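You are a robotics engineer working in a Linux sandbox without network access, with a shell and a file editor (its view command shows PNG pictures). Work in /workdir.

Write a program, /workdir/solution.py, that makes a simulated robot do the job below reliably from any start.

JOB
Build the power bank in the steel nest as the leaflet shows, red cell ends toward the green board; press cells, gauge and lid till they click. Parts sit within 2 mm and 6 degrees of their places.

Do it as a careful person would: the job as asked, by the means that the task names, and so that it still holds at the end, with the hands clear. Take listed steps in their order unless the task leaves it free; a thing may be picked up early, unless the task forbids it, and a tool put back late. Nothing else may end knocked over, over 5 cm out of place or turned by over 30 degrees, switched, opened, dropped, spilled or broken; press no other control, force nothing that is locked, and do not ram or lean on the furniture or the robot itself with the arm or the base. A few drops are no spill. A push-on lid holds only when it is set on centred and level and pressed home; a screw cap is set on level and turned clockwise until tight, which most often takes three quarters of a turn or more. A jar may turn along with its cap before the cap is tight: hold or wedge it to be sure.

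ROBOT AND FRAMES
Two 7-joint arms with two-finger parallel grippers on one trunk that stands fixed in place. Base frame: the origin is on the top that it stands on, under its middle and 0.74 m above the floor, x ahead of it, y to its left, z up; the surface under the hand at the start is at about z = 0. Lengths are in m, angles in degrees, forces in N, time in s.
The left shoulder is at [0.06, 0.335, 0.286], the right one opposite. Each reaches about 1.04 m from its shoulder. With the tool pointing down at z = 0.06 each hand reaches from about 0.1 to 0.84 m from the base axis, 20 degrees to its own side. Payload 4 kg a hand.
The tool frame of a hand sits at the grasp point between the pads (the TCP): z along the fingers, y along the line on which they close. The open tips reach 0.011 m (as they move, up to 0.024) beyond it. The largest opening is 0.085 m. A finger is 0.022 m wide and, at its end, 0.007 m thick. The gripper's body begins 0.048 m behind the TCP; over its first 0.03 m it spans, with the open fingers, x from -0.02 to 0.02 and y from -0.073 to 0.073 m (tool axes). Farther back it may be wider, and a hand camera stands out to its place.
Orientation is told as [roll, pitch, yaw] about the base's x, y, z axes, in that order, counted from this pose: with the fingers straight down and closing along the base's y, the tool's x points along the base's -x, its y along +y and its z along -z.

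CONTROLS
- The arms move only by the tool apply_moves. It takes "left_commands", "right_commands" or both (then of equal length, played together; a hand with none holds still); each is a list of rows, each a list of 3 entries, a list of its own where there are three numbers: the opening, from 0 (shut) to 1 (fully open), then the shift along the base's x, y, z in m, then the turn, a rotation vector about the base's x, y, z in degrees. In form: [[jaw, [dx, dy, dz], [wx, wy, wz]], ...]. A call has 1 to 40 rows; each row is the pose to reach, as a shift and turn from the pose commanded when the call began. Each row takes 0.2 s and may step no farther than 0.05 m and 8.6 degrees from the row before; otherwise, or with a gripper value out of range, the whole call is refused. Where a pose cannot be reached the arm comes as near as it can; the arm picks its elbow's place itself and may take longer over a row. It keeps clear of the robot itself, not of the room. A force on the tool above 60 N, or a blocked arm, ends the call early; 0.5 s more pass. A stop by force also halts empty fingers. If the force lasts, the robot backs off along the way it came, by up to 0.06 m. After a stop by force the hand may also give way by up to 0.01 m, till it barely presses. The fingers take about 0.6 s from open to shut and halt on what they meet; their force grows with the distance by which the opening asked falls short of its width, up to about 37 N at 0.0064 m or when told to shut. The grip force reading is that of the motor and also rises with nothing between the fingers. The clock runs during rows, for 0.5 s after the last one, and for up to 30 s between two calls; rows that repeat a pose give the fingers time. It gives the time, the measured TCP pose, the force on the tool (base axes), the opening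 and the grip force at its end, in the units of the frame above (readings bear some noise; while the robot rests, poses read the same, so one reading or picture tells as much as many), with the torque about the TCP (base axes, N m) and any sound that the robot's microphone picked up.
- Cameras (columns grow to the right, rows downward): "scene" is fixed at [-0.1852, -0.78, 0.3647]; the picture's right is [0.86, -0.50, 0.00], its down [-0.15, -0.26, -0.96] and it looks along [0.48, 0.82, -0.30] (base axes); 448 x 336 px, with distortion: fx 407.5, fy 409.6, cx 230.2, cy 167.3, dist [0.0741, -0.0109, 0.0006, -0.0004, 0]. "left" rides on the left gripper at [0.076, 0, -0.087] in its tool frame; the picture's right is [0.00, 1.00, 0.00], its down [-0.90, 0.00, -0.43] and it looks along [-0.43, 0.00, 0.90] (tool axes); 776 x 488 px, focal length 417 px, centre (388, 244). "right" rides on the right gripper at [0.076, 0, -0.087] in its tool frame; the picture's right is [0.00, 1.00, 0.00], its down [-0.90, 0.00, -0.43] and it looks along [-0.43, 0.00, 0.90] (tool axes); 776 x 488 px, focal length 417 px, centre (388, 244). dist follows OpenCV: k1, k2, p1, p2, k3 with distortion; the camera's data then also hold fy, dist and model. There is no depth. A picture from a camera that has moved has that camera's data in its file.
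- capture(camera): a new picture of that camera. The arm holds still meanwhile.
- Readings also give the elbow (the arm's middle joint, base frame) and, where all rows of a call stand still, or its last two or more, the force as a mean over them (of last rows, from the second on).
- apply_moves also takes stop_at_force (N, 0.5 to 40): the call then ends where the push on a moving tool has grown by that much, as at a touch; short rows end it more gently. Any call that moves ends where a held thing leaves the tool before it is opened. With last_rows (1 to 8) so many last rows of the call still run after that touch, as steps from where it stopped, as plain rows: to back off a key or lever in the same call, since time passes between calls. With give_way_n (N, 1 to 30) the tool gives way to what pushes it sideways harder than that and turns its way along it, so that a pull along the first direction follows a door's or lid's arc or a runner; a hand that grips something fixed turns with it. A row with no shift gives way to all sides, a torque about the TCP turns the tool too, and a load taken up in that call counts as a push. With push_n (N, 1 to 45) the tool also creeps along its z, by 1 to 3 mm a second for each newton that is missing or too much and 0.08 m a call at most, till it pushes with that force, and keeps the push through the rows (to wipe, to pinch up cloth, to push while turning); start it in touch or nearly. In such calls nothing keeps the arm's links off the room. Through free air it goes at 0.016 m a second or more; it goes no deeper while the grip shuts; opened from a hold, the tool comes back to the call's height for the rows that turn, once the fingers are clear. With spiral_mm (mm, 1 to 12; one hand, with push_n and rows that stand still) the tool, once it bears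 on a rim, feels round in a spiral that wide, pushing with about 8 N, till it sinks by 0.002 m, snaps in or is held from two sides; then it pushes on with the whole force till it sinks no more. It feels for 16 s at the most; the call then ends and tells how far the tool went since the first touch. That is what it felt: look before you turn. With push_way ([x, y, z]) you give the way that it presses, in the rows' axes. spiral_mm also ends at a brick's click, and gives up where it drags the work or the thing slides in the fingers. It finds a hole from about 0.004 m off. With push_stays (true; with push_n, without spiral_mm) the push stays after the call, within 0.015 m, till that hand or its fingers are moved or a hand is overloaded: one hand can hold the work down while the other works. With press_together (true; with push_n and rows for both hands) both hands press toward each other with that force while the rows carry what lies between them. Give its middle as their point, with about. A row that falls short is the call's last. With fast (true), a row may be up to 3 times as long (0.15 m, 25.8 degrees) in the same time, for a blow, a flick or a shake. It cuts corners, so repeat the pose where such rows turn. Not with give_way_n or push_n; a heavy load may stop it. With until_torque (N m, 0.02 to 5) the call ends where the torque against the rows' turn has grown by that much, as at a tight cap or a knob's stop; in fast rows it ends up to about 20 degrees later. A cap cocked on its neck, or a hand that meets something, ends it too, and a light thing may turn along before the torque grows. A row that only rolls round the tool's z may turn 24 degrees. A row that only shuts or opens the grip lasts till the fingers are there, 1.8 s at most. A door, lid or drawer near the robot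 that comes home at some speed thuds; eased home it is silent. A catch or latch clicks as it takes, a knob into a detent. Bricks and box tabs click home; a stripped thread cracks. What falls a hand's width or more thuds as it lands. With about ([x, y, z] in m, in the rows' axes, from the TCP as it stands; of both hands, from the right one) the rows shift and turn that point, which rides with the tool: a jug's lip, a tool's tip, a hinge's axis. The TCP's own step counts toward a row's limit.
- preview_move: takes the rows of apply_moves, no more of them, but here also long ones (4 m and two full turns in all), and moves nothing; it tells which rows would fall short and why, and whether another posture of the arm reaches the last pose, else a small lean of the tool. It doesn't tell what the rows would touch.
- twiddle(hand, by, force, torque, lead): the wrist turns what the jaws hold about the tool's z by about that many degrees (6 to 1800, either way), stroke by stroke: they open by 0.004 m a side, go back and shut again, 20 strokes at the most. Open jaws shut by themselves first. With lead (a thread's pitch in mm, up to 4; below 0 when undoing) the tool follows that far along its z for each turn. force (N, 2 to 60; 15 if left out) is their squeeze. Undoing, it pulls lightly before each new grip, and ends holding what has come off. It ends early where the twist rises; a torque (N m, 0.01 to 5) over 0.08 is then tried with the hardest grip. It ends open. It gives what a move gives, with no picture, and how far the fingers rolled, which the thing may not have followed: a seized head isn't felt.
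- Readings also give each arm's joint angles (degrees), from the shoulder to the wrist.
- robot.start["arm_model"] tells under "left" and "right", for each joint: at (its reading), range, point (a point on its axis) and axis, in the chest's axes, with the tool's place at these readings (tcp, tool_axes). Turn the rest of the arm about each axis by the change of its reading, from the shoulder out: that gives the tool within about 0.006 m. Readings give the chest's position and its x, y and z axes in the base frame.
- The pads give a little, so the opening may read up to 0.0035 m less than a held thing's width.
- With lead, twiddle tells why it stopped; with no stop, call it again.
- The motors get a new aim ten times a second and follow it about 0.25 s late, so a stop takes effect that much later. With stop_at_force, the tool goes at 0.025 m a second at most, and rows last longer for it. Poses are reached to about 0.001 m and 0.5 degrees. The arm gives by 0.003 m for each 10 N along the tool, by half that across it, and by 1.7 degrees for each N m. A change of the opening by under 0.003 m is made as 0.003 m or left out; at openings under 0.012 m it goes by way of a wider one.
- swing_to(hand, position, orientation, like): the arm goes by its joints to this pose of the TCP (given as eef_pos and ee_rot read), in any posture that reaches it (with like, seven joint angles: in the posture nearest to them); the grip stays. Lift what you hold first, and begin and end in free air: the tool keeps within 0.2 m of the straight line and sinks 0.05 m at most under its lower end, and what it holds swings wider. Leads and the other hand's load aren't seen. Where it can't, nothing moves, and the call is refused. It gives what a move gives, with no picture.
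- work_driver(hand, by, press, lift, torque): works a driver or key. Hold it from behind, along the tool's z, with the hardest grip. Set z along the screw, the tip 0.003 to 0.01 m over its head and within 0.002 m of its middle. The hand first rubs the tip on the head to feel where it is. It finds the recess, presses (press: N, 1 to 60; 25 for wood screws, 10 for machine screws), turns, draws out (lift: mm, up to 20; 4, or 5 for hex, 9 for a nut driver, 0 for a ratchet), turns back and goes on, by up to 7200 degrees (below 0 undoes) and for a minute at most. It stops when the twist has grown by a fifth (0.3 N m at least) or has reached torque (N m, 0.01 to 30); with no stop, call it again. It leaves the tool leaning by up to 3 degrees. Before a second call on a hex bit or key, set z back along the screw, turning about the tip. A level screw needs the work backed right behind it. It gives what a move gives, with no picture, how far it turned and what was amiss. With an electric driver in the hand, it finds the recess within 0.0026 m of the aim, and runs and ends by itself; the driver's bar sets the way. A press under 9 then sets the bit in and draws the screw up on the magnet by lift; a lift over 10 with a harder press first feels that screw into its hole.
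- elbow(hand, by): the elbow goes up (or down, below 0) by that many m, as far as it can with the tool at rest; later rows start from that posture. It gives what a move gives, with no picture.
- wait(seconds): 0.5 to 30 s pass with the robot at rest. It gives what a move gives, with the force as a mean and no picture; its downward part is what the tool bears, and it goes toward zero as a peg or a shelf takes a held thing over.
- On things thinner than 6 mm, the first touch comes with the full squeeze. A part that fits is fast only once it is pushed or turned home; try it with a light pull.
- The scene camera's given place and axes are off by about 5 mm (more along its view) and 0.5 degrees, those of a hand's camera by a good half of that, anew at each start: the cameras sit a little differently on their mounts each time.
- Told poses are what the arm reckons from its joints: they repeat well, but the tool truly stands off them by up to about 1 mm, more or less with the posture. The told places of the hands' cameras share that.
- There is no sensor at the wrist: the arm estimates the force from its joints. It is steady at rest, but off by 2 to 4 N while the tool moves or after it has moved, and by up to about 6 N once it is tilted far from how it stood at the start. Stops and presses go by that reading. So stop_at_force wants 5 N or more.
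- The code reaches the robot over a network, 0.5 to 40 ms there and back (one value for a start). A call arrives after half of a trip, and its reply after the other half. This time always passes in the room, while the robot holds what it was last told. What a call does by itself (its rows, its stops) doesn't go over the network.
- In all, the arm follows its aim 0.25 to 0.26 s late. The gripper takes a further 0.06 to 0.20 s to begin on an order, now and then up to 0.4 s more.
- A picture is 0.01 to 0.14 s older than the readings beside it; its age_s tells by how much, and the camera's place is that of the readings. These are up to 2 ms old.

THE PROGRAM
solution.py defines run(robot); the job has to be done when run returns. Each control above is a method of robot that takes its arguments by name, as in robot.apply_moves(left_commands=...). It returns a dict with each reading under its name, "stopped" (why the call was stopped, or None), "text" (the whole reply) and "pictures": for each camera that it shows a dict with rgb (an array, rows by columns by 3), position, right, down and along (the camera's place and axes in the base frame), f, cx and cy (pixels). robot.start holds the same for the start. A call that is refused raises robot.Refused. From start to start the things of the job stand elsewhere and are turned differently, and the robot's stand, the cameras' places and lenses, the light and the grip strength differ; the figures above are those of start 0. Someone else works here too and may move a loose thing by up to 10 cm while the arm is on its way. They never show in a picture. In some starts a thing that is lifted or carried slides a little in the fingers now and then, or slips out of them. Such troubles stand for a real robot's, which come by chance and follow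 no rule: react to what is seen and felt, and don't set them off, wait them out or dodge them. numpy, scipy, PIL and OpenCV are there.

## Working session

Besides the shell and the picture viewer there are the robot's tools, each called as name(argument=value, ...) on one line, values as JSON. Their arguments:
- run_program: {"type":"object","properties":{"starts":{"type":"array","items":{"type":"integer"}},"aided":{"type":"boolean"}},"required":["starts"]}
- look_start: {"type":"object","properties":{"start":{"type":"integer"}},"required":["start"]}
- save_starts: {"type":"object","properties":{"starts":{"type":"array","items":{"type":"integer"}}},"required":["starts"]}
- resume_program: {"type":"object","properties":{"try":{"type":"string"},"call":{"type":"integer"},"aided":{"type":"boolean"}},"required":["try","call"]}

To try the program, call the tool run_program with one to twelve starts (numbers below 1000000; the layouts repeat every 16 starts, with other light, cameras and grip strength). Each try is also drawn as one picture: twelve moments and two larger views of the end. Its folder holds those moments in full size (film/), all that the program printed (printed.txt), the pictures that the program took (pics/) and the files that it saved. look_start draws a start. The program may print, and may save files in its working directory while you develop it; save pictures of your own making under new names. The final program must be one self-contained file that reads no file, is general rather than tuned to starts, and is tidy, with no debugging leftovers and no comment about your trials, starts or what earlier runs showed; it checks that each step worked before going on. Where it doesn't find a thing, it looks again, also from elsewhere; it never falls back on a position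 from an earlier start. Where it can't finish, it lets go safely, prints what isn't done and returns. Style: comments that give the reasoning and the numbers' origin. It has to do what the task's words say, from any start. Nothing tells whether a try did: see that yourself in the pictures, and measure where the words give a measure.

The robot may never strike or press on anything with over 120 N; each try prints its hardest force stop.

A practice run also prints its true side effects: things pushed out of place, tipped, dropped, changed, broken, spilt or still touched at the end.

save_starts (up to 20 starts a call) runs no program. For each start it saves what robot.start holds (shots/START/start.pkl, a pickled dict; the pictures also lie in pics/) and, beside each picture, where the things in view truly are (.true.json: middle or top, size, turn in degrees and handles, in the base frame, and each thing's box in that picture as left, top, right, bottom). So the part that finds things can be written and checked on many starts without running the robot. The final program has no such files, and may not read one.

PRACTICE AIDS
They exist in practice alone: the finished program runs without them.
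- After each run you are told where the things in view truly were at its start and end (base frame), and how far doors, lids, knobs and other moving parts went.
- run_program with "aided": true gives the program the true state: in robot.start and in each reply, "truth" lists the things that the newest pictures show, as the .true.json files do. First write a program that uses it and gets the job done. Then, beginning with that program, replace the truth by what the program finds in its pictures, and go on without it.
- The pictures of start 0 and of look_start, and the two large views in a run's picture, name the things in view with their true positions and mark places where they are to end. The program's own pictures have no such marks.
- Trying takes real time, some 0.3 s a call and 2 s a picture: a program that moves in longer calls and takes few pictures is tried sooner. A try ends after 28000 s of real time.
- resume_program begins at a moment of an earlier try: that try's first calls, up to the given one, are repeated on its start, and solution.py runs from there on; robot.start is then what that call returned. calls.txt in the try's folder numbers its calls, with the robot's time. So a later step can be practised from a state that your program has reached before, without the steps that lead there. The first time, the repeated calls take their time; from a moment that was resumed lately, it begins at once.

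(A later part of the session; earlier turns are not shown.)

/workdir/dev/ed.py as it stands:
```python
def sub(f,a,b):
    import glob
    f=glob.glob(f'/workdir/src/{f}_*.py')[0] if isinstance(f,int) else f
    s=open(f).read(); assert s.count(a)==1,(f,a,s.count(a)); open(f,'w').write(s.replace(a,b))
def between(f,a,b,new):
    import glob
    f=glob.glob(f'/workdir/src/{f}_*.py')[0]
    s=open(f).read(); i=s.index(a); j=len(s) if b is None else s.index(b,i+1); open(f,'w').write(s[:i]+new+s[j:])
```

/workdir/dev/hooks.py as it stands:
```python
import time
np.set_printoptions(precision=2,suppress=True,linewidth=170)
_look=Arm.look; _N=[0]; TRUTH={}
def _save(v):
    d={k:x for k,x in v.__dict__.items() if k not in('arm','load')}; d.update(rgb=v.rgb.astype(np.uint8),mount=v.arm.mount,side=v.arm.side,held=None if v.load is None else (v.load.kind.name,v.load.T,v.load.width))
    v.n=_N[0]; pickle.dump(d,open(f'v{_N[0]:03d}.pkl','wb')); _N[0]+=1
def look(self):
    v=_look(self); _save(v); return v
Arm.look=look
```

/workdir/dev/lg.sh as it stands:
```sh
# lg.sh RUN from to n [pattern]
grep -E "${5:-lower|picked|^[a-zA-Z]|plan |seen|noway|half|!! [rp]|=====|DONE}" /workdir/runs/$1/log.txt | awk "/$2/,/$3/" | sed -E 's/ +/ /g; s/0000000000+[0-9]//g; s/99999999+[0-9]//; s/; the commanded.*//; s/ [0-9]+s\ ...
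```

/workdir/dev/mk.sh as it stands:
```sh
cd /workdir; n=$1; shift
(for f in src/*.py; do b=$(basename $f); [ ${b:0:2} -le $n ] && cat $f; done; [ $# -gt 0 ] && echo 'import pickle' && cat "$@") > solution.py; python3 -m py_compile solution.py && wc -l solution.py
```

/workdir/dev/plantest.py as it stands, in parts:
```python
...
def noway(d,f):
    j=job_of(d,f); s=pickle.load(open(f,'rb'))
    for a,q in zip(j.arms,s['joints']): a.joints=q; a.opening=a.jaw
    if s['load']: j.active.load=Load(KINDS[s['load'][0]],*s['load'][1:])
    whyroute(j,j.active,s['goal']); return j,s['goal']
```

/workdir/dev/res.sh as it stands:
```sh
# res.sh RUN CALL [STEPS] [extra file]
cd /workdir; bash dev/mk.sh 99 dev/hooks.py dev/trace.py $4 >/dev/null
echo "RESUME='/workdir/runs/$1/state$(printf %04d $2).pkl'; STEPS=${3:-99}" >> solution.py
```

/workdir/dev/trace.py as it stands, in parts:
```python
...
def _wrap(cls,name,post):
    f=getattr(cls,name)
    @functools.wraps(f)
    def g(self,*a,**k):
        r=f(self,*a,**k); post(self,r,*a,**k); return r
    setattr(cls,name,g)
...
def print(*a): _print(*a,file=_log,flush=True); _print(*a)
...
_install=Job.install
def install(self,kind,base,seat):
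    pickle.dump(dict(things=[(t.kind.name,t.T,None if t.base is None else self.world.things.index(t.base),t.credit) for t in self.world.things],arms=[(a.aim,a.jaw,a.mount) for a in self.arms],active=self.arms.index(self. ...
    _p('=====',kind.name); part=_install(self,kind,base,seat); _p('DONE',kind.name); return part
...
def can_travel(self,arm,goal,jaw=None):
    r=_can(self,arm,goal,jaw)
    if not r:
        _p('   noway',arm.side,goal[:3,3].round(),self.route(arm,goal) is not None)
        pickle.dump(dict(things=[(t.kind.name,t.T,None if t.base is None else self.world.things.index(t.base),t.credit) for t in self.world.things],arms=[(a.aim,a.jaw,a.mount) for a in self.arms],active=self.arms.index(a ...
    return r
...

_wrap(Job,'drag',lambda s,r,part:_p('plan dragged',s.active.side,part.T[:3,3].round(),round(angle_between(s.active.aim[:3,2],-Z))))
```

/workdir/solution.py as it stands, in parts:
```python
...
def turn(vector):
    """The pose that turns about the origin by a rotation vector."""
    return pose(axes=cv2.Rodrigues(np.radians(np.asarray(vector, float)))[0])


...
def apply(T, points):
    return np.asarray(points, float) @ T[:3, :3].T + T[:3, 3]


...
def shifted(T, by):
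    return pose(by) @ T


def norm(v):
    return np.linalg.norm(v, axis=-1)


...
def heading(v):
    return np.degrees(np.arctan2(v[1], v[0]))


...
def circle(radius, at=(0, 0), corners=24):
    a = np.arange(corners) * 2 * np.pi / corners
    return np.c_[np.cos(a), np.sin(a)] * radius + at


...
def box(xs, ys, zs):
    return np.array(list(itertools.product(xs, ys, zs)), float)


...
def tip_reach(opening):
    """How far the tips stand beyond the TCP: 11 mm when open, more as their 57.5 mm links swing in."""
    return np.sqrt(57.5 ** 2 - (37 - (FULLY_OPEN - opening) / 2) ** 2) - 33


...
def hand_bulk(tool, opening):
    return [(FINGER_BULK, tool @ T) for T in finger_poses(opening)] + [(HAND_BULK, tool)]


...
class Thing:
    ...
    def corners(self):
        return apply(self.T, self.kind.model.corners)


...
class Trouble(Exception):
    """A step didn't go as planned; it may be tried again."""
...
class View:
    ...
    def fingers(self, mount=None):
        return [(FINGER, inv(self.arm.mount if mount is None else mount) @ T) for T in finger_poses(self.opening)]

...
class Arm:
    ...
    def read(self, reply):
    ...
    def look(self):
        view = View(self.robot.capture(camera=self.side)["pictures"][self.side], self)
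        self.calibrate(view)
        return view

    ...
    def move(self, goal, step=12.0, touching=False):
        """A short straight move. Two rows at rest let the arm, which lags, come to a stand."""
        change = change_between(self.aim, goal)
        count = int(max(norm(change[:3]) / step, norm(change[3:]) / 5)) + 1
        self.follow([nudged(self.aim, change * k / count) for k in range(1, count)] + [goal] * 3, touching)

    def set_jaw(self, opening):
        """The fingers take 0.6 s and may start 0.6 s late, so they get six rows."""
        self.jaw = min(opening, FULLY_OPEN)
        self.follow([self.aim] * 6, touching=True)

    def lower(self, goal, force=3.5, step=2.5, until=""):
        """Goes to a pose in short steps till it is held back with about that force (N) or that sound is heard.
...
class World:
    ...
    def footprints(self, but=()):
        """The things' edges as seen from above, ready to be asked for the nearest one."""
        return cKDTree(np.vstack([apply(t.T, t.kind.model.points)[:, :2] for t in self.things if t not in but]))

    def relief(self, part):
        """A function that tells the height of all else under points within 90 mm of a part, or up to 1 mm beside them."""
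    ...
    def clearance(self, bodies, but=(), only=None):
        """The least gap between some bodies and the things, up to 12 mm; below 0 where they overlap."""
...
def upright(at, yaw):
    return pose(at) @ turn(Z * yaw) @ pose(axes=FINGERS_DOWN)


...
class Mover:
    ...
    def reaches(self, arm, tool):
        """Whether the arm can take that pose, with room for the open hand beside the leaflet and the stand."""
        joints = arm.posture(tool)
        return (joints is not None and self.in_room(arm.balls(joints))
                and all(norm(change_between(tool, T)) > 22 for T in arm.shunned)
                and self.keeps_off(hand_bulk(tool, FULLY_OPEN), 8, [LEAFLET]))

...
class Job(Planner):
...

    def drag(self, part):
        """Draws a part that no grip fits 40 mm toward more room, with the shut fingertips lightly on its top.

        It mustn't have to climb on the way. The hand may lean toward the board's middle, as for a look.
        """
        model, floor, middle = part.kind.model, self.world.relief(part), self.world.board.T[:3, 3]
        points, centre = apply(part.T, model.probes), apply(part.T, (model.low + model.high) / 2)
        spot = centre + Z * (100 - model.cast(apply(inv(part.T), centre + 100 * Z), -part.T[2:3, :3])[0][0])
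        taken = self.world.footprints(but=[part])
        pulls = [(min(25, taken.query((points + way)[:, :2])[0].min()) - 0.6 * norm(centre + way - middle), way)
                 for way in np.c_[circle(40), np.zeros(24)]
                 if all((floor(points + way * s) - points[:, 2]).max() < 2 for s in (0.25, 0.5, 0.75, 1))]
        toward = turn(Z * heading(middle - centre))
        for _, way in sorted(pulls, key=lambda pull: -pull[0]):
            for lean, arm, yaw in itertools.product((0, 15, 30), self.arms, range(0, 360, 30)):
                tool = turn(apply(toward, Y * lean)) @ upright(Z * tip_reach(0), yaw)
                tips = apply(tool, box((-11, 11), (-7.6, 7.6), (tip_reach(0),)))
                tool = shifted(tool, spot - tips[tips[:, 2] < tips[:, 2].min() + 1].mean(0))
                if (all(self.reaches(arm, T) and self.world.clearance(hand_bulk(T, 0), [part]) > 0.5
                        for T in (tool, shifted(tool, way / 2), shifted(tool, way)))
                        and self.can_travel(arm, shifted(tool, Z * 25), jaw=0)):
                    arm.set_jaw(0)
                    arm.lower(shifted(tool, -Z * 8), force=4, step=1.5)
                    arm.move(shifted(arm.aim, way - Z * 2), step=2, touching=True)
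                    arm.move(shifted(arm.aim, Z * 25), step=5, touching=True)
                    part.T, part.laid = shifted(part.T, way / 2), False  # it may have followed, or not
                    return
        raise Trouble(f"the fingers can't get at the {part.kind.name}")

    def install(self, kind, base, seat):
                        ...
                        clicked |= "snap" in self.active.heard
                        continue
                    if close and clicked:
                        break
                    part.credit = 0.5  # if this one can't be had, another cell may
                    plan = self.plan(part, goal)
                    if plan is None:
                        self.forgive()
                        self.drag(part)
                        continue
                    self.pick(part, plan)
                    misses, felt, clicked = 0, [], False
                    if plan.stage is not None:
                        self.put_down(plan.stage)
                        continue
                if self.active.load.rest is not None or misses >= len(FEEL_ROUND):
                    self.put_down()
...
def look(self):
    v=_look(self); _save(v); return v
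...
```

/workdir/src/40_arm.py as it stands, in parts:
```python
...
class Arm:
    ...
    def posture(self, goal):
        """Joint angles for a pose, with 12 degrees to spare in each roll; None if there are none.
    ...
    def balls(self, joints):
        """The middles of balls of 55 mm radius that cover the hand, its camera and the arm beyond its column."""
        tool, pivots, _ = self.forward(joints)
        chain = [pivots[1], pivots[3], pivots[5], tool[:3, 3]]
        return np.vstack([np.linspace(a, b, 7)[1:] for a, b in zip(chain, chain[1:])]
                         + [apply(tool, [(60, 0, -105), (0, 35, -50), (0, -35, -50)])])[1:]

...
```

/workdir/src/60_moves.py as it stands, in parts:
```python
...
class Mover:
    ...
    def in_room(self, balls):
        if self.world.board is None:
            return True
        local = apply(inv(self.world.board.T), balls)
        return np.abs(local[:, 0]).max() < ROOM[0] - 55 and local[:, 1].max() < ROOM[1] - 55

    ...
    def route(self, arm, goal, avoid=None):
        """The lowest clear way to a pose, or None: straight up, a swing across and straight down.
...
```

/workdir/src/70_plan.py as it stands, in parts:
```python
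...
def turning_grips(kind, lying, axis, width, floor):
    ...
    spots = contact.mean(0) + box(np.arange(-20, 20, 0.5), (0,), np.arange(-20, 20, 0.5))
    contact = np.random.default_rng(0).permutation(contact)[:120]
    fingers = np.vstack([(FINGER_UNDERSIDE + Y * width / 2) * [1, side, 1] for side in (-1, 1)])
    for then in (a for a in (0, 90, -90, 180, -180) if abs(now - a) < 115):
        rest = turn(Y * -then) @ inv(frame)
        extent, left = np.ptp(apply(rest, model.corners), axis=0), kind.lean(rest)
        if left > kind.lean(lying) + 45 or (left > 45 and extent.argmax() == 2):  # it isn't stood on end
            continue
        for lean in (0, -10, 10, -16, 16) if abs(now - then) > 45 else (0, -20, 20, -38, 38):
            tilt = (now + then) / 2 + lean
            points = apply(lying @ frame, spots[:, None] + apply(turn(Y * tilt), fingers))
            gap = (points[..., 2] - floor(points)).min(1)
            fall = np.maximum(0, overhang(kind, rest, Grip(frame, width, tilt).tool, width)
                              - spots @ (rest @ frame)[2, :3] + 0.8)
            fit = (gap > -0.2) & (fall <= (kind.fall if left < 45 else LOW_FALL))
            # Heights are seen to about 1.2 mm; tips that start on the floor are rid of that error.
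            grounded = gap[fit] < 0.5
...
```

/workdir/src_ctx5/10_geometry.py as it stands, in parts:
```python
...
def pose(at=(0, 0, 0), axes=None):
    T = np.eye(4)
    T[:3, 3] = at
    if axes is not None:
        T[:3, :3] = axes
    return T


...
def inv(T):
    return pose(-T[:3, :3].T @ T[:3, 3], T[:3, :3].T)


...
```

```bash
cd /workdir; cat > /tmp/e6.py <<'EOF'
exec(open('/workdir/dev/ed.py').read())
between(80,'    def drag(self','    def install(','''    def nudge(self, part):
        """Pushes a part that no grip fits toward more room and the board's middle, with the shut fingers.

        The hand may lean toward the board's middle, as it does for a look.
        """
        floor, middle, centre = self.world.relief(part), self.world.board.T[:3, 3], part.corners.mean(0) * [1, 1, 0]
        points, taken = apply(part.T, part.kind.model.probes), self.world.footprints(but=[part])
        ways = [way for way in np.c_[circle(1), np.zeros(24)]  # on which it doesn't have to climb
                if all((floor(points + way * s) - points[:, 2]).max() < 2 for s in (10, 20, 30))]
        ways.sort(key=lambda way: 0.6 * norm(centre + 30 * way - middle)
                  - min(25, taken.query((points + 30 * way)[:, :2])[0].min()))
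        toward, tips = turn(Z * heading(middle - centre)), box((-11, 0, 11), (-7.6, 0, 7.6), (tip_reach(0),))
        for way, aside, lean, arm, twist in itertools.product(ways, (0, -10, 10), (0, 20), self.arms, (0, 180)):
            tool = turn(apply(toward, Y * lean)) @ upright(Z * tip_reach(0), heading(way) + 90 + twist)
            # The fingers come down 5 mm behind the part, and skim whatever they have to pass over.
            back = ((points - centre) @ way).min() - 13
            tool = shifted(tool, centre + way * back + np.cross(Z, way) * aside)
            passed = np.vstack([apply(tool, tips) + way * s for s in range(0, 41, 4)])
            tool = shifted(tool, Z * ((floor(passed) - passed[:, 2]).max() + 0.8))
            path = [shifted(tool, way * s) for s in (0, 20, 40)]
            if (self.world.clearance(hand_bulk(path[1], 0), only=[part.kind]) < -1.2
                    and all(self.reaches(arm, T) and self.world.clearance(hand_bulk(T, 0), [part]) > 0.3 for T in path)
                    and self.can_travel(arm, shifted(tool, Z * 25), jaw=0)):
                arm.set_jaw(0)
                arm.lower(tool, force=2.4)
                short = arm.lower(shifted(arm.aim, way * 40), force=5, step=5)
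                arm.move(shifted(arm.aim, Z * 25 - way * 3), step=5, touching=True)
                part.T, part.laid = shifted(part.T, way * max(0, 30 - short)), False
                return
        raise Trouble(f"the fingers can't get at the {part.kind.name}")

''')
sub(80,"self.drag(part)","self.nudge(part)")
sub('dev/trace.py',"_wrap(Job,'drag'","_wrap(Job,'nudge'")
EOF
python3 /tmp/e6.py; bash dev/res.sh 031_start9 234 1; tail -1 solution.py
```

```text
RESUME='/workdir/runs/031_start9/state0234.pkl'; STEPS=1
```

resume_program(try="031_start9", call=234, aided=true)

```text
start 9: the program ran to its end; ended at 733 s after 167 calls; force stops 0; side effects: none; picture: runs/033_start9/film.png
truly, at the start (base frame, m): power bank shell middle [0.431, -0.078, 0.016], turned -90.0 degrees; black contact plate middle [0.382, -0.008, 0.017], turned 18.0 degrees; yellow contact plate middle [0.383, -0.277, 0.017], turned 102.0 degrees; red contact plate middle [0.158, -0.293, 0.007], turned -23.0 degrees; charger board middle [0.258, -0.229, 0.02], turned 0.0 degrees; push button middle [0.329, -0.332, 0.014], turned 141.0 degrees; round cell middle [0.304, 0.142, 0.017], turned -169.0 degrees; round cell middle [0.389, 0.149, 0.017], turned -94.0 degrees; round cell middle [0.394, 0.046, 0.017], turned 3.0 degrees; round cell middle [0.195, 0.178, 0.017], turned 168.0 degrees; charge gauge middle [0.288, -0.299, 0.02], turned -90.0 degrees; power bank lid middle [0.161, -0.066, 0.013], turned 107.0 degrees; power bank leaflet middle [0.577, -0.084, 0.133], turned -89.0 degrees; assembly nest middle [0.305, -0.064, 0.015], turned -90.0 degrees; battery job board middle [0.313, -0.064, 0.008], turned -90.0 degrees
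truly, at the end (base frame, m): power bank shell middle [0.305, -0.064, 0.024], turned -90.0 degrees; black contact plate middle [0.305, 0.024, 0.026], turned 90.0 degrees; yellow contact plate middle [0.305, -0.046, 0.026], turned -90.0 degrees; red contact plate middle [0.305, -0.117, 0.026], turned -90.0 degrees; charger board middle [0.258, -0.229, 0.02], turned 0.0 degrees; push button middle [0.329, -0.332, 0.014], turned 141.0 degrees; round cell middle [0.304, 0.142, 0.017], turned -169.0 degrees; round cell middle [0.389, 0.149, 0.017], turned -93.0 degrees; round cell middle [0.394, 0.046, 0.017], turned 3.0 degrees; round cell middle [0.195, 0.178, 0.017], turned 168.0 degrees; charge gauge middle [0.288, -0.299, 0.02], turned -90.0 degrees; power bank lid middle [0.161, -0.066, 0.013], turned 107.0 degrees; assembly nest middle [0.305, -0.064, 0.015], turned -90.0 degrees; battery job board middle [0.313, -0.064, 0.008], turned -90.0 degrees; power bank leaflet middle [0.577, -0.084, 0.133], turned -89.0 degrees
```

```bash
cd /workdir; bash dev/lg.sh 033_start9 'red' 'XXX' 36
```

```text
[234 v-1] ===== red plate
[242 v1] seen red plate at [ 157.8 -293.5 8.3]  left true-est [-0.8 0.5 -1.3] yaw -24.0 tilt 90
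[242 v1] plan None
[256 v1] lower {f2.4} short -0.54 F [ 1. -0.1 0.2]
[265 v1] lower {f5, s5} short -0.37 F [ 0.2 -1.6 0. ]
[266 v1] plan dragged left [ 158. -263. 8.] 20
[273 v3] seen red plate at [ 152.6 -284.9 6.5]  left true-est [-0.6 0.9 -0.5] yaw 0.0 tilt 91
[273 v3] plan left w 16.9 G pen 31.5 open 30.9 yaw -183 tilt 32 stage [213.85 35.53 10.38]
[285 v4] lower {f5, s5} short -0.13 F [ 0.8 1.4 -2.2]
[293 v4] lower {f2.4, s0.8} short 3.45 F [ 0.5 1.4 -0.6]
[295 v4] picked 16.8 -0.7
[304 v5] lower {f3, s4} short -0.11 F [-0.8 1.6 -1.4]
[311 v5] lower {f1.6, s0.7} short 3.6 F [-0.1 2.3 1.6]
[320 v7] seen red plate at [214.7 36.2 10.8]  left true-est [-0.7 0.8 -0.8] yaw -35.0 tilt 90
[320 v7] plan right w 44.7 G pen 16.9 open 58.7 yaw -210 tilt 61 stage [233.69 -64.5 17.26]
[332 v8] lower {f5, s5} short -0.26 F [0.2 0.7 0.7]
[340 v8] lower {f2.4, s0.8} short 2.84 F [0.2 0.3 0.7]
[342 v8] picked 45.1 2.1
[350 v9] lower {f3, s4} short 0.1 F [0.3 0.2 0.8]
[357 v9] lower {f1.6, s0.7} short 4.5 F [0.3 0.1 1. ]
[366 v11] seen red plate at [232.9 -64.1 16.8]  right true-est [0.1 0.1 0.2] yaw 180.0 tilt 0
[366 v11] plan right w 3 pen 0 open 17 yaw -90 tilt 0 stage None
[376 v12] lower {f5, s5} short 0.61 F [-1.3 -0.2 0.3]
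[378 v12] picked 3.1 -1.1
[392 v13] lower {f4} short 0.1 F [-0.8 0.3 2.7]
[400 v15] seen red plate at [ 305.3 -116.6 26.7]  right true-est [-0.3 -0.4 -0.7] yaw -90.0 tilt 0
[400 v15] DONE red plate
```

```bash
cd /workdir; python3 - <<'EOF'
exec(open('/workdir/dev/ed.py').read())
sub(70,"(0, -20, 20, -38, 38)","(0, -13, 13, -26, 26, -38, 38)")
EOF
bash dev/mk.sh 99 dev/hooks.py dev/trace.py
```

```text
1984 solution.py
```

run_program(starts=[16,38,24,27,28,31], aided=true)

```text
start 16: the program ran to its end; ended at 1388 s after 809 calls; force stops 0; side effects: none; picture: runs/034_start16/film.png
truly, at the start (base frame, m): power bank shell middle [0.411, -0.064, 0.016], turned -90.0 degrees; black contact plate middle [0.412, -0.183, 0.017], turned -78.0 degrees; yellow contact plate middle [0.462, -0.262, 0.009], turned -178.0 degrees; red contact plate middle [0.433, -0.316, 0.017], turned -23.0 degrees; charger board middle [0.258, -0.229, 0.02], turned 0.0 degrees; push button middle [0.268, -0.345, 0.006], turned 66.0 degrees; round cell middle [0.441, 0.144, 0.017], turned -113.0 degrees; round cell middle [0.322, 0.149, 0.017], turned -119.0 degrees; round cell middle [0.409, 0.072, 0.017], turned 9.0 degrees; round cell middle [0.19, 0.217, 0.009], turned 1.0 degrees; charge gauge middle [0.288, -0.299, 0.02], turned -90.0 degrees; power bank lid middle [0.166, 0.025, 0.014], turned 96.0 degrees; power bank leaflet middle [0.58, -0.037, 0.133], turned -89.0 degrees; assembly nest middle [0.305, -0.064, 0.015], turned -90.0 degrees; battery job board middle [0.313, -0.064, 0.008], turned -90.0 degrees
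truly, at the end (base frame, m): power bank shell middle [0.306, -0.064, 0.024], turned -90.0 degrees; push button middle [0.319, -0.131, 0.035], turned 134.0 degrees; charge gauge middle [0.299, -0.13, 0.033], turned -90.0 degrees; power bank lid middle [0.306, -0.064, 0.033], turned -90.0 degrees; assembly nest middle [0.305, -0.064, 0.015], turned -90.0 degrees; battery job board middle [0.313, -0.064, 0.008], turned -90.0 degrees; power bank leaflet middle [0.58, -0.037, 0.133], turned -89.0 degrees
red plate: stopped (right hand): the held thing left the tool; the commanded pose is now the measured one
cell: stopped in row 7 (right hand): the held thing left the tool; the commanded pose is now the measured one
cell: stopped (right hand): the held thing left the tool; the commanded pose is now the measured one
cell: the cell has moved
The power bank is built.

start 38: the program ran to its end; ended at 481 s after 258 calls; force stops 0; side effects: pb cell is still touched; picture: runs/034_start38/film.png
truly, at the start (base frame, m): power bank shell middle [0.387, 0.088, 0.016], turned -135.0 degrees; black contact plate middle [0.267, -0.006, 0.017], turned -135.0 degrees; yellow contact plate middle [0.19, 0.005, 0.017], turned 143.0 degrees; red contact plate middle [0.241, -0.138, 0.014], turned 36.0 degrees; charger board middle [0.162, 0.08, 0.02], turned -45.0 degrees; push button middle [0.19, -0.114, 0.006], turned 175.0 degrees; round cell middle [0.495, 0.177, 0.017], turned -85.0 degrees; round cell middle [0.481, 0.27, 0.017], turned 45.0 degrees; round cell middle [0.438, 0.313, 0.017], turned 45.0 degrees; round cell middle [0.294, 0.334, 0.017], turned -175.0 degrees; charge gauge middle [0.134, 0.009, 0.02], turned -135.0 degrees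; power bank lid middle [0.177, 0.214, 0.014], turned -135.0 degrees; power bank leaflet middle [0.496, -0.04, 0.133], turned -134.0 degrees; assembly nest middle [0.312, 0.163, 0.015], turned -135.0 degrees; battery job board middle [0.317, 0.158, 0.008], turned -135.0 degrees
truly, at the end (base frame, m): power bank shell middle [0.311, 0.163, 0.024], turned -135.0 degrees; black contact plate middle [0.374, 0.226, 0.026], turned 45.0 degrees; yellow contact plate middle [0.323, 0.176, 0.026], turned -135.0 degrees; red contact plate middle [0.274, 0.126, 0.026], turned -135.0 degrees; charger board middle [0.162, 0.08, 0.02], turned -45.0 degrees; push button middle [0.19, -0.114, 0.006], turned 175.0 degrees; round cell middle [0.495, 0.177, 0.017], turned -85.0 degrees; round cell middle [0.48, 0.27, 0.017], turned 45.0 degrees; round cell middle [0.438, 0.312, 0.042], turned 45.0 degrees; round cell middle [0.294, 0.334, 0.017], turned -175.0 degrees; charge gauge middle [0.134, 0.009, 0.02], turned -135.0 degrees; power bank lid middle [0.177, 0.214, 0.014], turned -135.0 degrees; assembly nest middle [0.312, 0.163, 0.015], turned -135.0 degrees; battery job board middle [0.317, 0.158, 0.008], turned -135.0 degrees; power bank leaflet middle [0.496, -0.04, 0.133], turned -134.0 degrees
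black plate: the black plate isn't where it was
yellow plate: the yellow plate stopped 11.2 mm above its seat
yellow plate: the yellow plate stopped 10.9 mm above its seat
cell: the left arm has no clear way
cell: the left arm has no clear way
cell: the left arm has no clear way
cell: the left arm has no clear way
cell: the left arm has no clear way
cell: the left arm has no clear way
cell: the left arm has no clear way
cell: the left arm has no clear way
cell: the left arm has no clear way
cell: the left arm has no clear way
cell: the left arm has no clear way
cell: the left arm has no clear way
cell: the left arm has no clear way
cell: the left arm has no clear way
cell: the left arm has no clear way
cell: the left arm has no clear way
cell: the left arm has no clear way
cell: the left arm has no clear way
cell: the left arm has no clear way
cell: the left arm has no clear way
cell: the left arm has no clear way
cell: the left arm has no clear way
cell: the left arm has no clear way
cell: the left arm has no clear way
Stopped because the cell couldn't be fitted. Not fitted: cell, cell, cell, cell, charger board, gauge, button, lid.
standing clear: the left arm has no clear way
standing clear: the left arm has no clear way
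standing clear: the left arm has no clear way

start 24: the program ran to its end; ended at 1177 s after 683 calls; force stops 0; side effects: none; picture: runs/034_start24/film.png
truly, at the start (base frame, m): power bank shell middle [0.411, -0.064, 0.016], turned -90.0 degrees; black contact plate middle [0.317, -0.227, 0.017], turned -65.0 degrees; yellow contact plate middle [0.426, -0.261, 0.017], turned -18.0 degrees; red contact plate middle [0.347, -0.306, 0.017], turned 170.0 degrees; charger board middle [0.258, -0.229, 0.02], turned 0.0 degrees; push button middle [0.465, -0.27, 0.005], turned 90.0 degrees; round cell middle [0.409, 0.131, 0.017], turned -90.0 degrees; round cell middle [0.313, 0.105, 0.017], turned 55.0 degrees; round cell middle [0.45, 0.084, 0.017], turned 81.0 degrees; round cell middle [0.202, 0.083, 0.017], turned -155.0 degrees; charge gauge middle [0.288, -0.299, 0.02], turned -90.0 degrees; power bank lid middle [0.208, -0.064, 0.014], turned -90.0 degrees; power bank leaflet middle [0.58, -0.064, 0.133], turned -90.0 degrees; assembly nest middle [0.305, -0.064, 0.015], turned -90.0 degrees; battery job board middle [0.313, -0.064, 0.008], turned -90.0 degrees
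truly, at the end (base frame, m): power bank shell middle [0.306, -0.064, 0.024], turned -90.0 degrees; black contact plate middle [0.306, 0.024, 0.026], turned -90.0 degrees; yellow contact plate middle [0.306, -0.046, 0.026], turned -90.0 degrees; red contact plate middle [0.306, -0.117, 0.026], turned 90.0 degrees; charger board middle [0.305, -0.138, 0.032], turned -89.0 degrees; push button middle [0.317, -0.13, 0.035], turned -35.0 degrees; round cell middle [0.317, -0.011, 0.027], turned -90.0 degrees; round cell middle [0.295, -0.011, 0.027], turned -90.0 degrees; round cell middle [0.295, -0.081, 0.027], turned -90.0 degrees; round cell middle [0.317, -0.081, 0.027], turned -90.0 degrees; charge gauge middle [0.298, -0.13, 0.033], turned -89.0 degrees; power bank lid middle [0.306, -0.064, 0.033], turned -90.0 degrees; assembly nest middle [0.305, -0.064, 0.015], turned -90.0 degrees; battery job board middle [0.313, -0.064, 0.008], turned -90.0 degrees; power bank leaflet middle [0.58, -0.064, 0.133], turned -90.0 degrees
The power bank is built.

start 27: the program ran to its end; ended at 1030 s after 655 calls; force stops 0; side effects: none; picture: runs/034_start27/film.png
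truly, at the start (base frame, m): power bank shell middle [0.461, -0.064, 0.016], turned -90.0 degrees; black contact plate middle [0.401, -0.249, 0.017], turned -171.0 degrees; yellow contact plate middle [0.471, -0.272, 0.017], turned 93.0 degrees; red contact plate middle [0.251, -0.3, 0.017], turned -26.0 degrees; charger board middle [0.308, -0.229, 0.02], turned 0.0 degrees; push button middle [0.241, -0.201, 0.014], turned 73.0 degrees; round cell middle [0.473, 0.086, 0.017], turned 44.0 degrees; round cell middle [0.399, 0.131, 0.017], turned 90.0 degrees; round cell middle [0.339, 0.131, 0.017], turned 90.0 degrees; round cell middle [0.481, 0.235, 0.009], turned -11.0 degrees; charge gauge middle [0.338, -0.299, 0.02], turned -90.0 degrees; power bank lid middle [0.207, -0.07, 0.012], turned 98.0 degrees; power bank leaflet middle [0.63, -0.064, 0.133], turned -90.0 degrees; assembly nest middle [0.355, -0.064, 0.015], turned -90.0 degrees; battery job board middle [0.363, -0.064, 0.008], turned -90.0 degrees
truly, at the end (base frame, m): power bank shell middle [0.356, -0.065, 0.024], turned -90.0 degrees; charger board middle [0.355, -0.139, 0.032], turned -90.0 degrees; push button middle [0.368, -0.132, 0.035], turned 79.0 degrees; charge gauge middle [0.348, -0.132, 0.033], turned -90.0 degrees; power bank lid middle [0.356, -0.065, 0.033], turned -90.0 degrees; assembly nest middle [0.355, -0.065, 0.015], turned -90.0 degrees; battery job board middle [0.363, -0.064, 0.008], turned -90.0 degrees; power bank leaflet middle [0.63, -0.064, 0.133], turned -90.0 degrees
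The power bank is built.

start 28: the program ran to its end; ended at 1069 s after 626 calls; force stops 0; side effects: none; picture: runs/034_start28/film.png
truly, at the start (base frame, m): power bank shell middle [0.411, -0.064, 0.016], turned -90.0 degrees; black contact plate middle [0.309, -0.244, 0.017], turned -60.0 degrees; yellow contact plate middle [0.378, -0.228, 0.017], turned -90.0 degrees; red contact plate middle [0.213, -0.273, 0.017], turned -79.0 degrees; charger board middle [0.258, -0.229, 0.02], turned 0.0 degrees; push button middle [0.226, -0.122, 0.014], turned -162.0 degrees; round cell middle [0.437, 0.083, 0.017], turned -110.0 degrees; round cell middle [0.349, 0.131, 0.017], turned 90.0 degrees; round cell middle [0.289, 0.131, 0.017], turned 90.0 degrees; round cell middle [0.251, 0.161, 0.017], turned 88.0 degrees; charge gauge middle [0.288, -0.299, 0.02], turned -90.0 degrees; power bank lid middle [0.155, 0.106, 0.012], turned -99.0 degrees; power bank leaflet middle [0.578, -0.081, 0.133], turned -90.0 degrees; assembly nest middle [0.305, -0.064, 0.015], turned -90.0 degrees; battery job board middle [0.313, -0.064, 0.008], turned -90.0 degrees
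truly, at the end (base frame, m): power bank shell middle [0.306, -0.064, 0.024], turned -90.0 degrees; yellow contact plate middle [0.306, -0.047, 0.026], turned 90.0 degrees; red contact plate middle [0.306, -0.117, 0.026], turned 90.0 degrees; charger board middle [0.306, -0.138, 0.032], turned -90.0 degrees; push button middle [0.318, -0.13, 0.035], turned -157.0 degrees; round cell middle [0.317, -0.082, 0.027], turned -90.0 degrees; round cell middle [0.295, -0.012, 0.027], turned -90.0 degrees; round cell middle [0.317, -0.012, 0.027], turned -90.0 degrees; round cell middle [0.295, -0.082, 0.027], turned -90.0 degrees; charge gauge middle [0.299, -0.13, 0.033], turned -89.0 degrees; power bank lid middle [0.306, -0.064, 0.033], turned -90.0 degrees; assembly nest middle [0.305, -0.065, 0.015], turned -90.0 degrees; battery job board middle [0.313, -0.064, 0.008], turned -90.0 degrees; power bank leaflet middle [0.578, -0.081, 0.133], turned -90.0 degrees
The power bank is built.

start 31: the program ran to its end; ended at 1024 s after 624 calls; force stops 0; side effects: none; picture: runs/034_start31/film.png
truly, at the start (base frame, m): power bank shell middle [0.411, -0.064, 0.016], turned -90.0 degrees; black contact plate middle [0.365, -0.281, 0.017], turned 80.0 degrees; yellow contact plate middle [0.452, -0.246, 0.017], turned 19.0 degrees; red contact plate middle [0.467, -0.324, 0.009], turned 150.0 degrees; charger board middle [0.258, -0.229, 0.02], turned 0.0 degrees; push button middle [0.364, -0.333, 0.014], turned 13.0 degrees; round cell middle [0.424, 0.14, 0.017], turned -120.0 degrees; round cell middle [0.349, 0.131, 0.017], turned 90.0 degrees; round cell middle [0.289, 0.131, 0.017], turned 90.0 degrees; charge gauge middle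 [0.288, -0.299, 0.02], turned -90.0 degrees; power bank lid middle [0.208, -0.064, 0.014], turned -90.0 degrees; power bank leaflet middle [0.58, -0.064, 0.133], turned -90.0 degrees; assembly nest middle [0.305, -0.064, 0.015], turned -90.0 degrees; battery job board middle [0.313, -0.064, 0.008], turned -90.0 degrees
truly, at the end (base frame, m): power bank shell middle [0.306, -0.064, 0.024], turned -90.0 degrees; charger board middle [0.306, -0.138, 0.032], turned -90.0 degrees; push button middle [0.318, -0.13, 0.035], turned 128.0 degrees; charge gauge middle [0.299, -0.13, 0.033], turned -91.0 degrees; power bank lid middle [0.306, -0.064, 0.033], turned -90.0 degrees; assembly nest middle [0.305, -0.064, 0.015], turned -90.0 degrees; battery job board middle [0.313, -0.064, 0.008], turned -90.0 degrees; power bank leaflet middle [0.58, -0.064, 0.133], turned -90.0 degrees
The power bank is built.
```

```bash
cd /workdir; bash dev/lg.sh 034_start38 '===== black' 'noway' 40; ls runs/034_start38/noway* | head -3; cat > /tmp/t.py <<'EOF'
exec(open('/workdir/dev/plantest.py').read())
d='runs/034_start38'; fs=sorted(glob.glob(d+'/noway*'))
for f in fs[:3]:
    j,goal=noway(d,f); print(j.active.side,[a.joints.round() for a in j.arms],[a.aim[:3,3].round() for a in j.arms])
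EOF
export OMP_NUM_THREADS=1; python3 /tmp/t.py
```

```text
[63 v12] ===== black plate
black plate: the black plate isn't where it was
[75 v16] seen black plate at [267.2 -6.2 16.8]  right true-est [-0.2 0.2 0.2] yaw -135.0 tilt 0
[75 v16] plan right w 3 pen 0 open 17 yaw -45 tilt 0 stage None
[85 v17] lower {f5, s5} short -0.21 F [ 0. -1. -0.7]
[87 v17] picked 3.6 -1.8
[101 v18] lower {f4} short 0.93 F [ 2.8 -1.3 0.7]
[111 v20] seen black plate at [374.7 226.1 28. ]  right true-est [-0.7 -0.1 -0. ] yaw 45.0 tilt 0
[121 v20] lower (8,) {s2, 'until': 'snap'} short 25.37 F [ 2.5 -0.6 1.3]
[128 v22] seen black plate at [374.5 225.8 26.5]  right true-est [-0.5 0.2 -0.5] yaw 45.0 tilt 4
[128 v22] DONE black plate
[128 v22] ===== yellow plate
[134 v24] seen yellow plate at [191. 5.1 17.5]  right true-est [-1. -0.1 -0.5] yaw 143.0 tilt 0
[134 v24] plan right w 3 pen 0 open 17 yaw 53 tilt 0 stage None
[144 v25] lower {f5, s5} short 0.34 F [0.1 1.2 0.2]
[146 v25] picked 2.9 -31.1
[157 v26] lower {f4} short 11.16 F [ 0.3 -0.2 0.1]
yellow plate: the yellow plate stopped 11.2 mm above its seat
[168 v27] lower {f8} short 10.89 F [-0.6 -1.1 0.3]
yellow plate: the yellow plate stopped 10.9 mm above its seat
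[182 v28] lower {f8} short 1.64 F [ 0.7 -1.1 -1.7]
[190 v30] seen yellow plate at [324. 176.2 26.3]  right true-est [-1. -0.2 -0.3] yaw -135.0 tilt 0
[190 v30] DONE yellow plate
[190 v30] ===== red plate
[196 v32] seen red plate at [ 241.2 -138.2 14. ]  right true-est [-0.2 0.2 -0. ] yaw 36.0 tilt 15
[196 v32] plan right w 3 pen 0 open 17 yaw -235 tilt 15 stage None
[206 v33] lower {f5, s5} short 0.24 F [ 0.7 -0.8 1.7]
[208 v33] picked 3.2 -2.0
[222 v34] lower {f4} short 0.65 F [ 2.7 -0.7 1.1]
[230 v36] seen red plate at [274.6 126.8 26.3]  right true-est [-0.6 -0.8 -0.3] yaw -135.0 tilt 0
[230 v36] DONE red plate
[230 v36] ===== cell
[233 v37] noway left [422. 265. 107.] True
runs/034_start38/noway0002.pkl
runs/034_start38/noway0013.pkl
runs/034_start38/noway0233.pkl
from [497. 448. 310.] [  25.   29.   66.   83.  -26.   85. -140.] to [323. 150. 313.] [ 34.   2.   0. 103.  -0.  75. -59.]
0 room True low 277 stand 12 leaflet 12
15 room True low 277 stand 12 leaflet 12
50 room True low 277 stand 12 leaflet 12
120 room True low 277 stand 12 leaflet 12
220 room True low 277 stand 12 leaflet 12
left [array([  25.,   29.,   66.,   83.,  -26.,   85., -140.]), array([ 36.,  17.,  -8.,  86.,   2.,  77., 135.])] [array([497., 448., 310.]), array([374., -43., 310.])]
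from [394. 406. 203.] [ -12.   12.    1.  114.   -0.   54. -122.] to [250. 225. 203.] [ 29.  -4.   0. 132.  -0.  52.  16.]
0 room True low 192 stand 12 leaflet 12
15 room True low 192 stand 12 leaflet 12
50 room True low 192 stand 12 leaflet 12
120 room True low 192 stand 12 leaflet 12
220 room True low 270 stand 12 leaflet 12
left [array([ -12.,   12.,    1.,  114.,   -0.,   54., -122.]), array([ 68.,  23.,  -0.,  76.,   0.,  81., 137.])] [array([394., 406., 203.]), array([239., 111., 313.])]
from [486. 329. 108.] [  -1.   30.   -0.  107.    0.   43. -135.] to [422. 265. 107.] [  10.   25.    0.  118.   -0.   37. -145.]
0 room True low 96 stand 12 leaflet 12
15 room True low 96 stand 12 leaflet 12
50 room True low 100 stand 12 leaflet 12
120 room True low 170 stand 12 leaflet 12
220 room True low 270 stand 12 leaflet 12
left [array([  -1.,   30.,   -0.,  107.,    0.,   43., -135.]), array([60., 42., -2., 83.,  1., 55., 74.])] [array([486., 329., 108.]), array([324., 140., 106.])]
```

```bash
cd /workdir; cat > /tmp/t.py <<'EOF'
exec(open('/workdir/dev/plantest.py').read())
d='runs/034_start38'; fs=sorted(glob.glob(d+'/noway*'))
import io,contextlib
for f in fs[2:6]:
    with contextlib.redirect_stdout(io.StringIO()): j,goal=noway(d,f)
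    busy=j.active; idle=j.arms[busy is j.arms[0]]; r=j.route(busy,goal)
    print(f[-8:],busy.side,goal[:3,3].round(),r is not None,idle.aim[:3,3].round(),idle.jaw,idle.opening)
    if r is None: continue
    print('present',cdist(idle.balls(idle.joints),r.balls).min(),cdist(idle.balls(idle.joints),busy.balls(busy.joints)).min())
    out=[]
    for bearing,twist in itertools.product(range(-75,90,15),(0,90,180,270)):
        g=upright((*apply(pose(idle.shoulder)@turn(Z*bearing),270*X)[:2],470),bearing+twist); q=idle.posture(g)
        if q is not None: out.append((bearing,twist,bool(j.in_room(idle.balls(q))),round(cdist(idle.balls(q),r.balls).min()),j.reaches(idle,g) and j.route(idle,g,busy.balls(busy.joints)) is not None))
    print([o for o in out if o[2]]); break
print(apply(inv(j.world.board.T),[a.shoulder for a in j.arms]))
EOF
export OMP_NUM_THREADS=1; python3 /tmp/t.py | sed 's/True/T/g; s/False/F/g'; bash dev/lg.sh 034_start38 'DONE red' 'XXX' 14
```

```text
0233.pkl left [422. 265. 107.] T [324. 140. 106.] 85.3 85.3
present 89.00033905276982 178.26724219017214
[]
[[  56.14 -305.96  283.93]
 [ 527.69  168.88  284.08]]
[230 v36] DONE red plate
[230 v36] ===== cell
[233 v37] noway left [422. 265. 107.] True
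[236 v38] noway left [448. 263. 107.] True
[236 v38] noway left [401. 279. 107.] True
[245 v41] seen cell at [438.3 312.9 16.9]  left true-est [-0.3 0.1 0.1] yaw 45.0 tilt 3
[245 v41] plan left w 18.12 pen 0 open 32.12 yaw 45 tilt 0 stage None
[256 v42] lower {f5, s5} short -0.15 F [ 0. -2. 0.1]
[258 v42] picked 18.0 -2.6
[258 v42] noway left [357. 193. 70.] True
[258 v42] noway left [375. 101. 59.] True
cell: the left arm has no clear way
[258 v42] noway left [357. 193. 70.] True
[258 v42] noway left [389. 115. 59.] True
```

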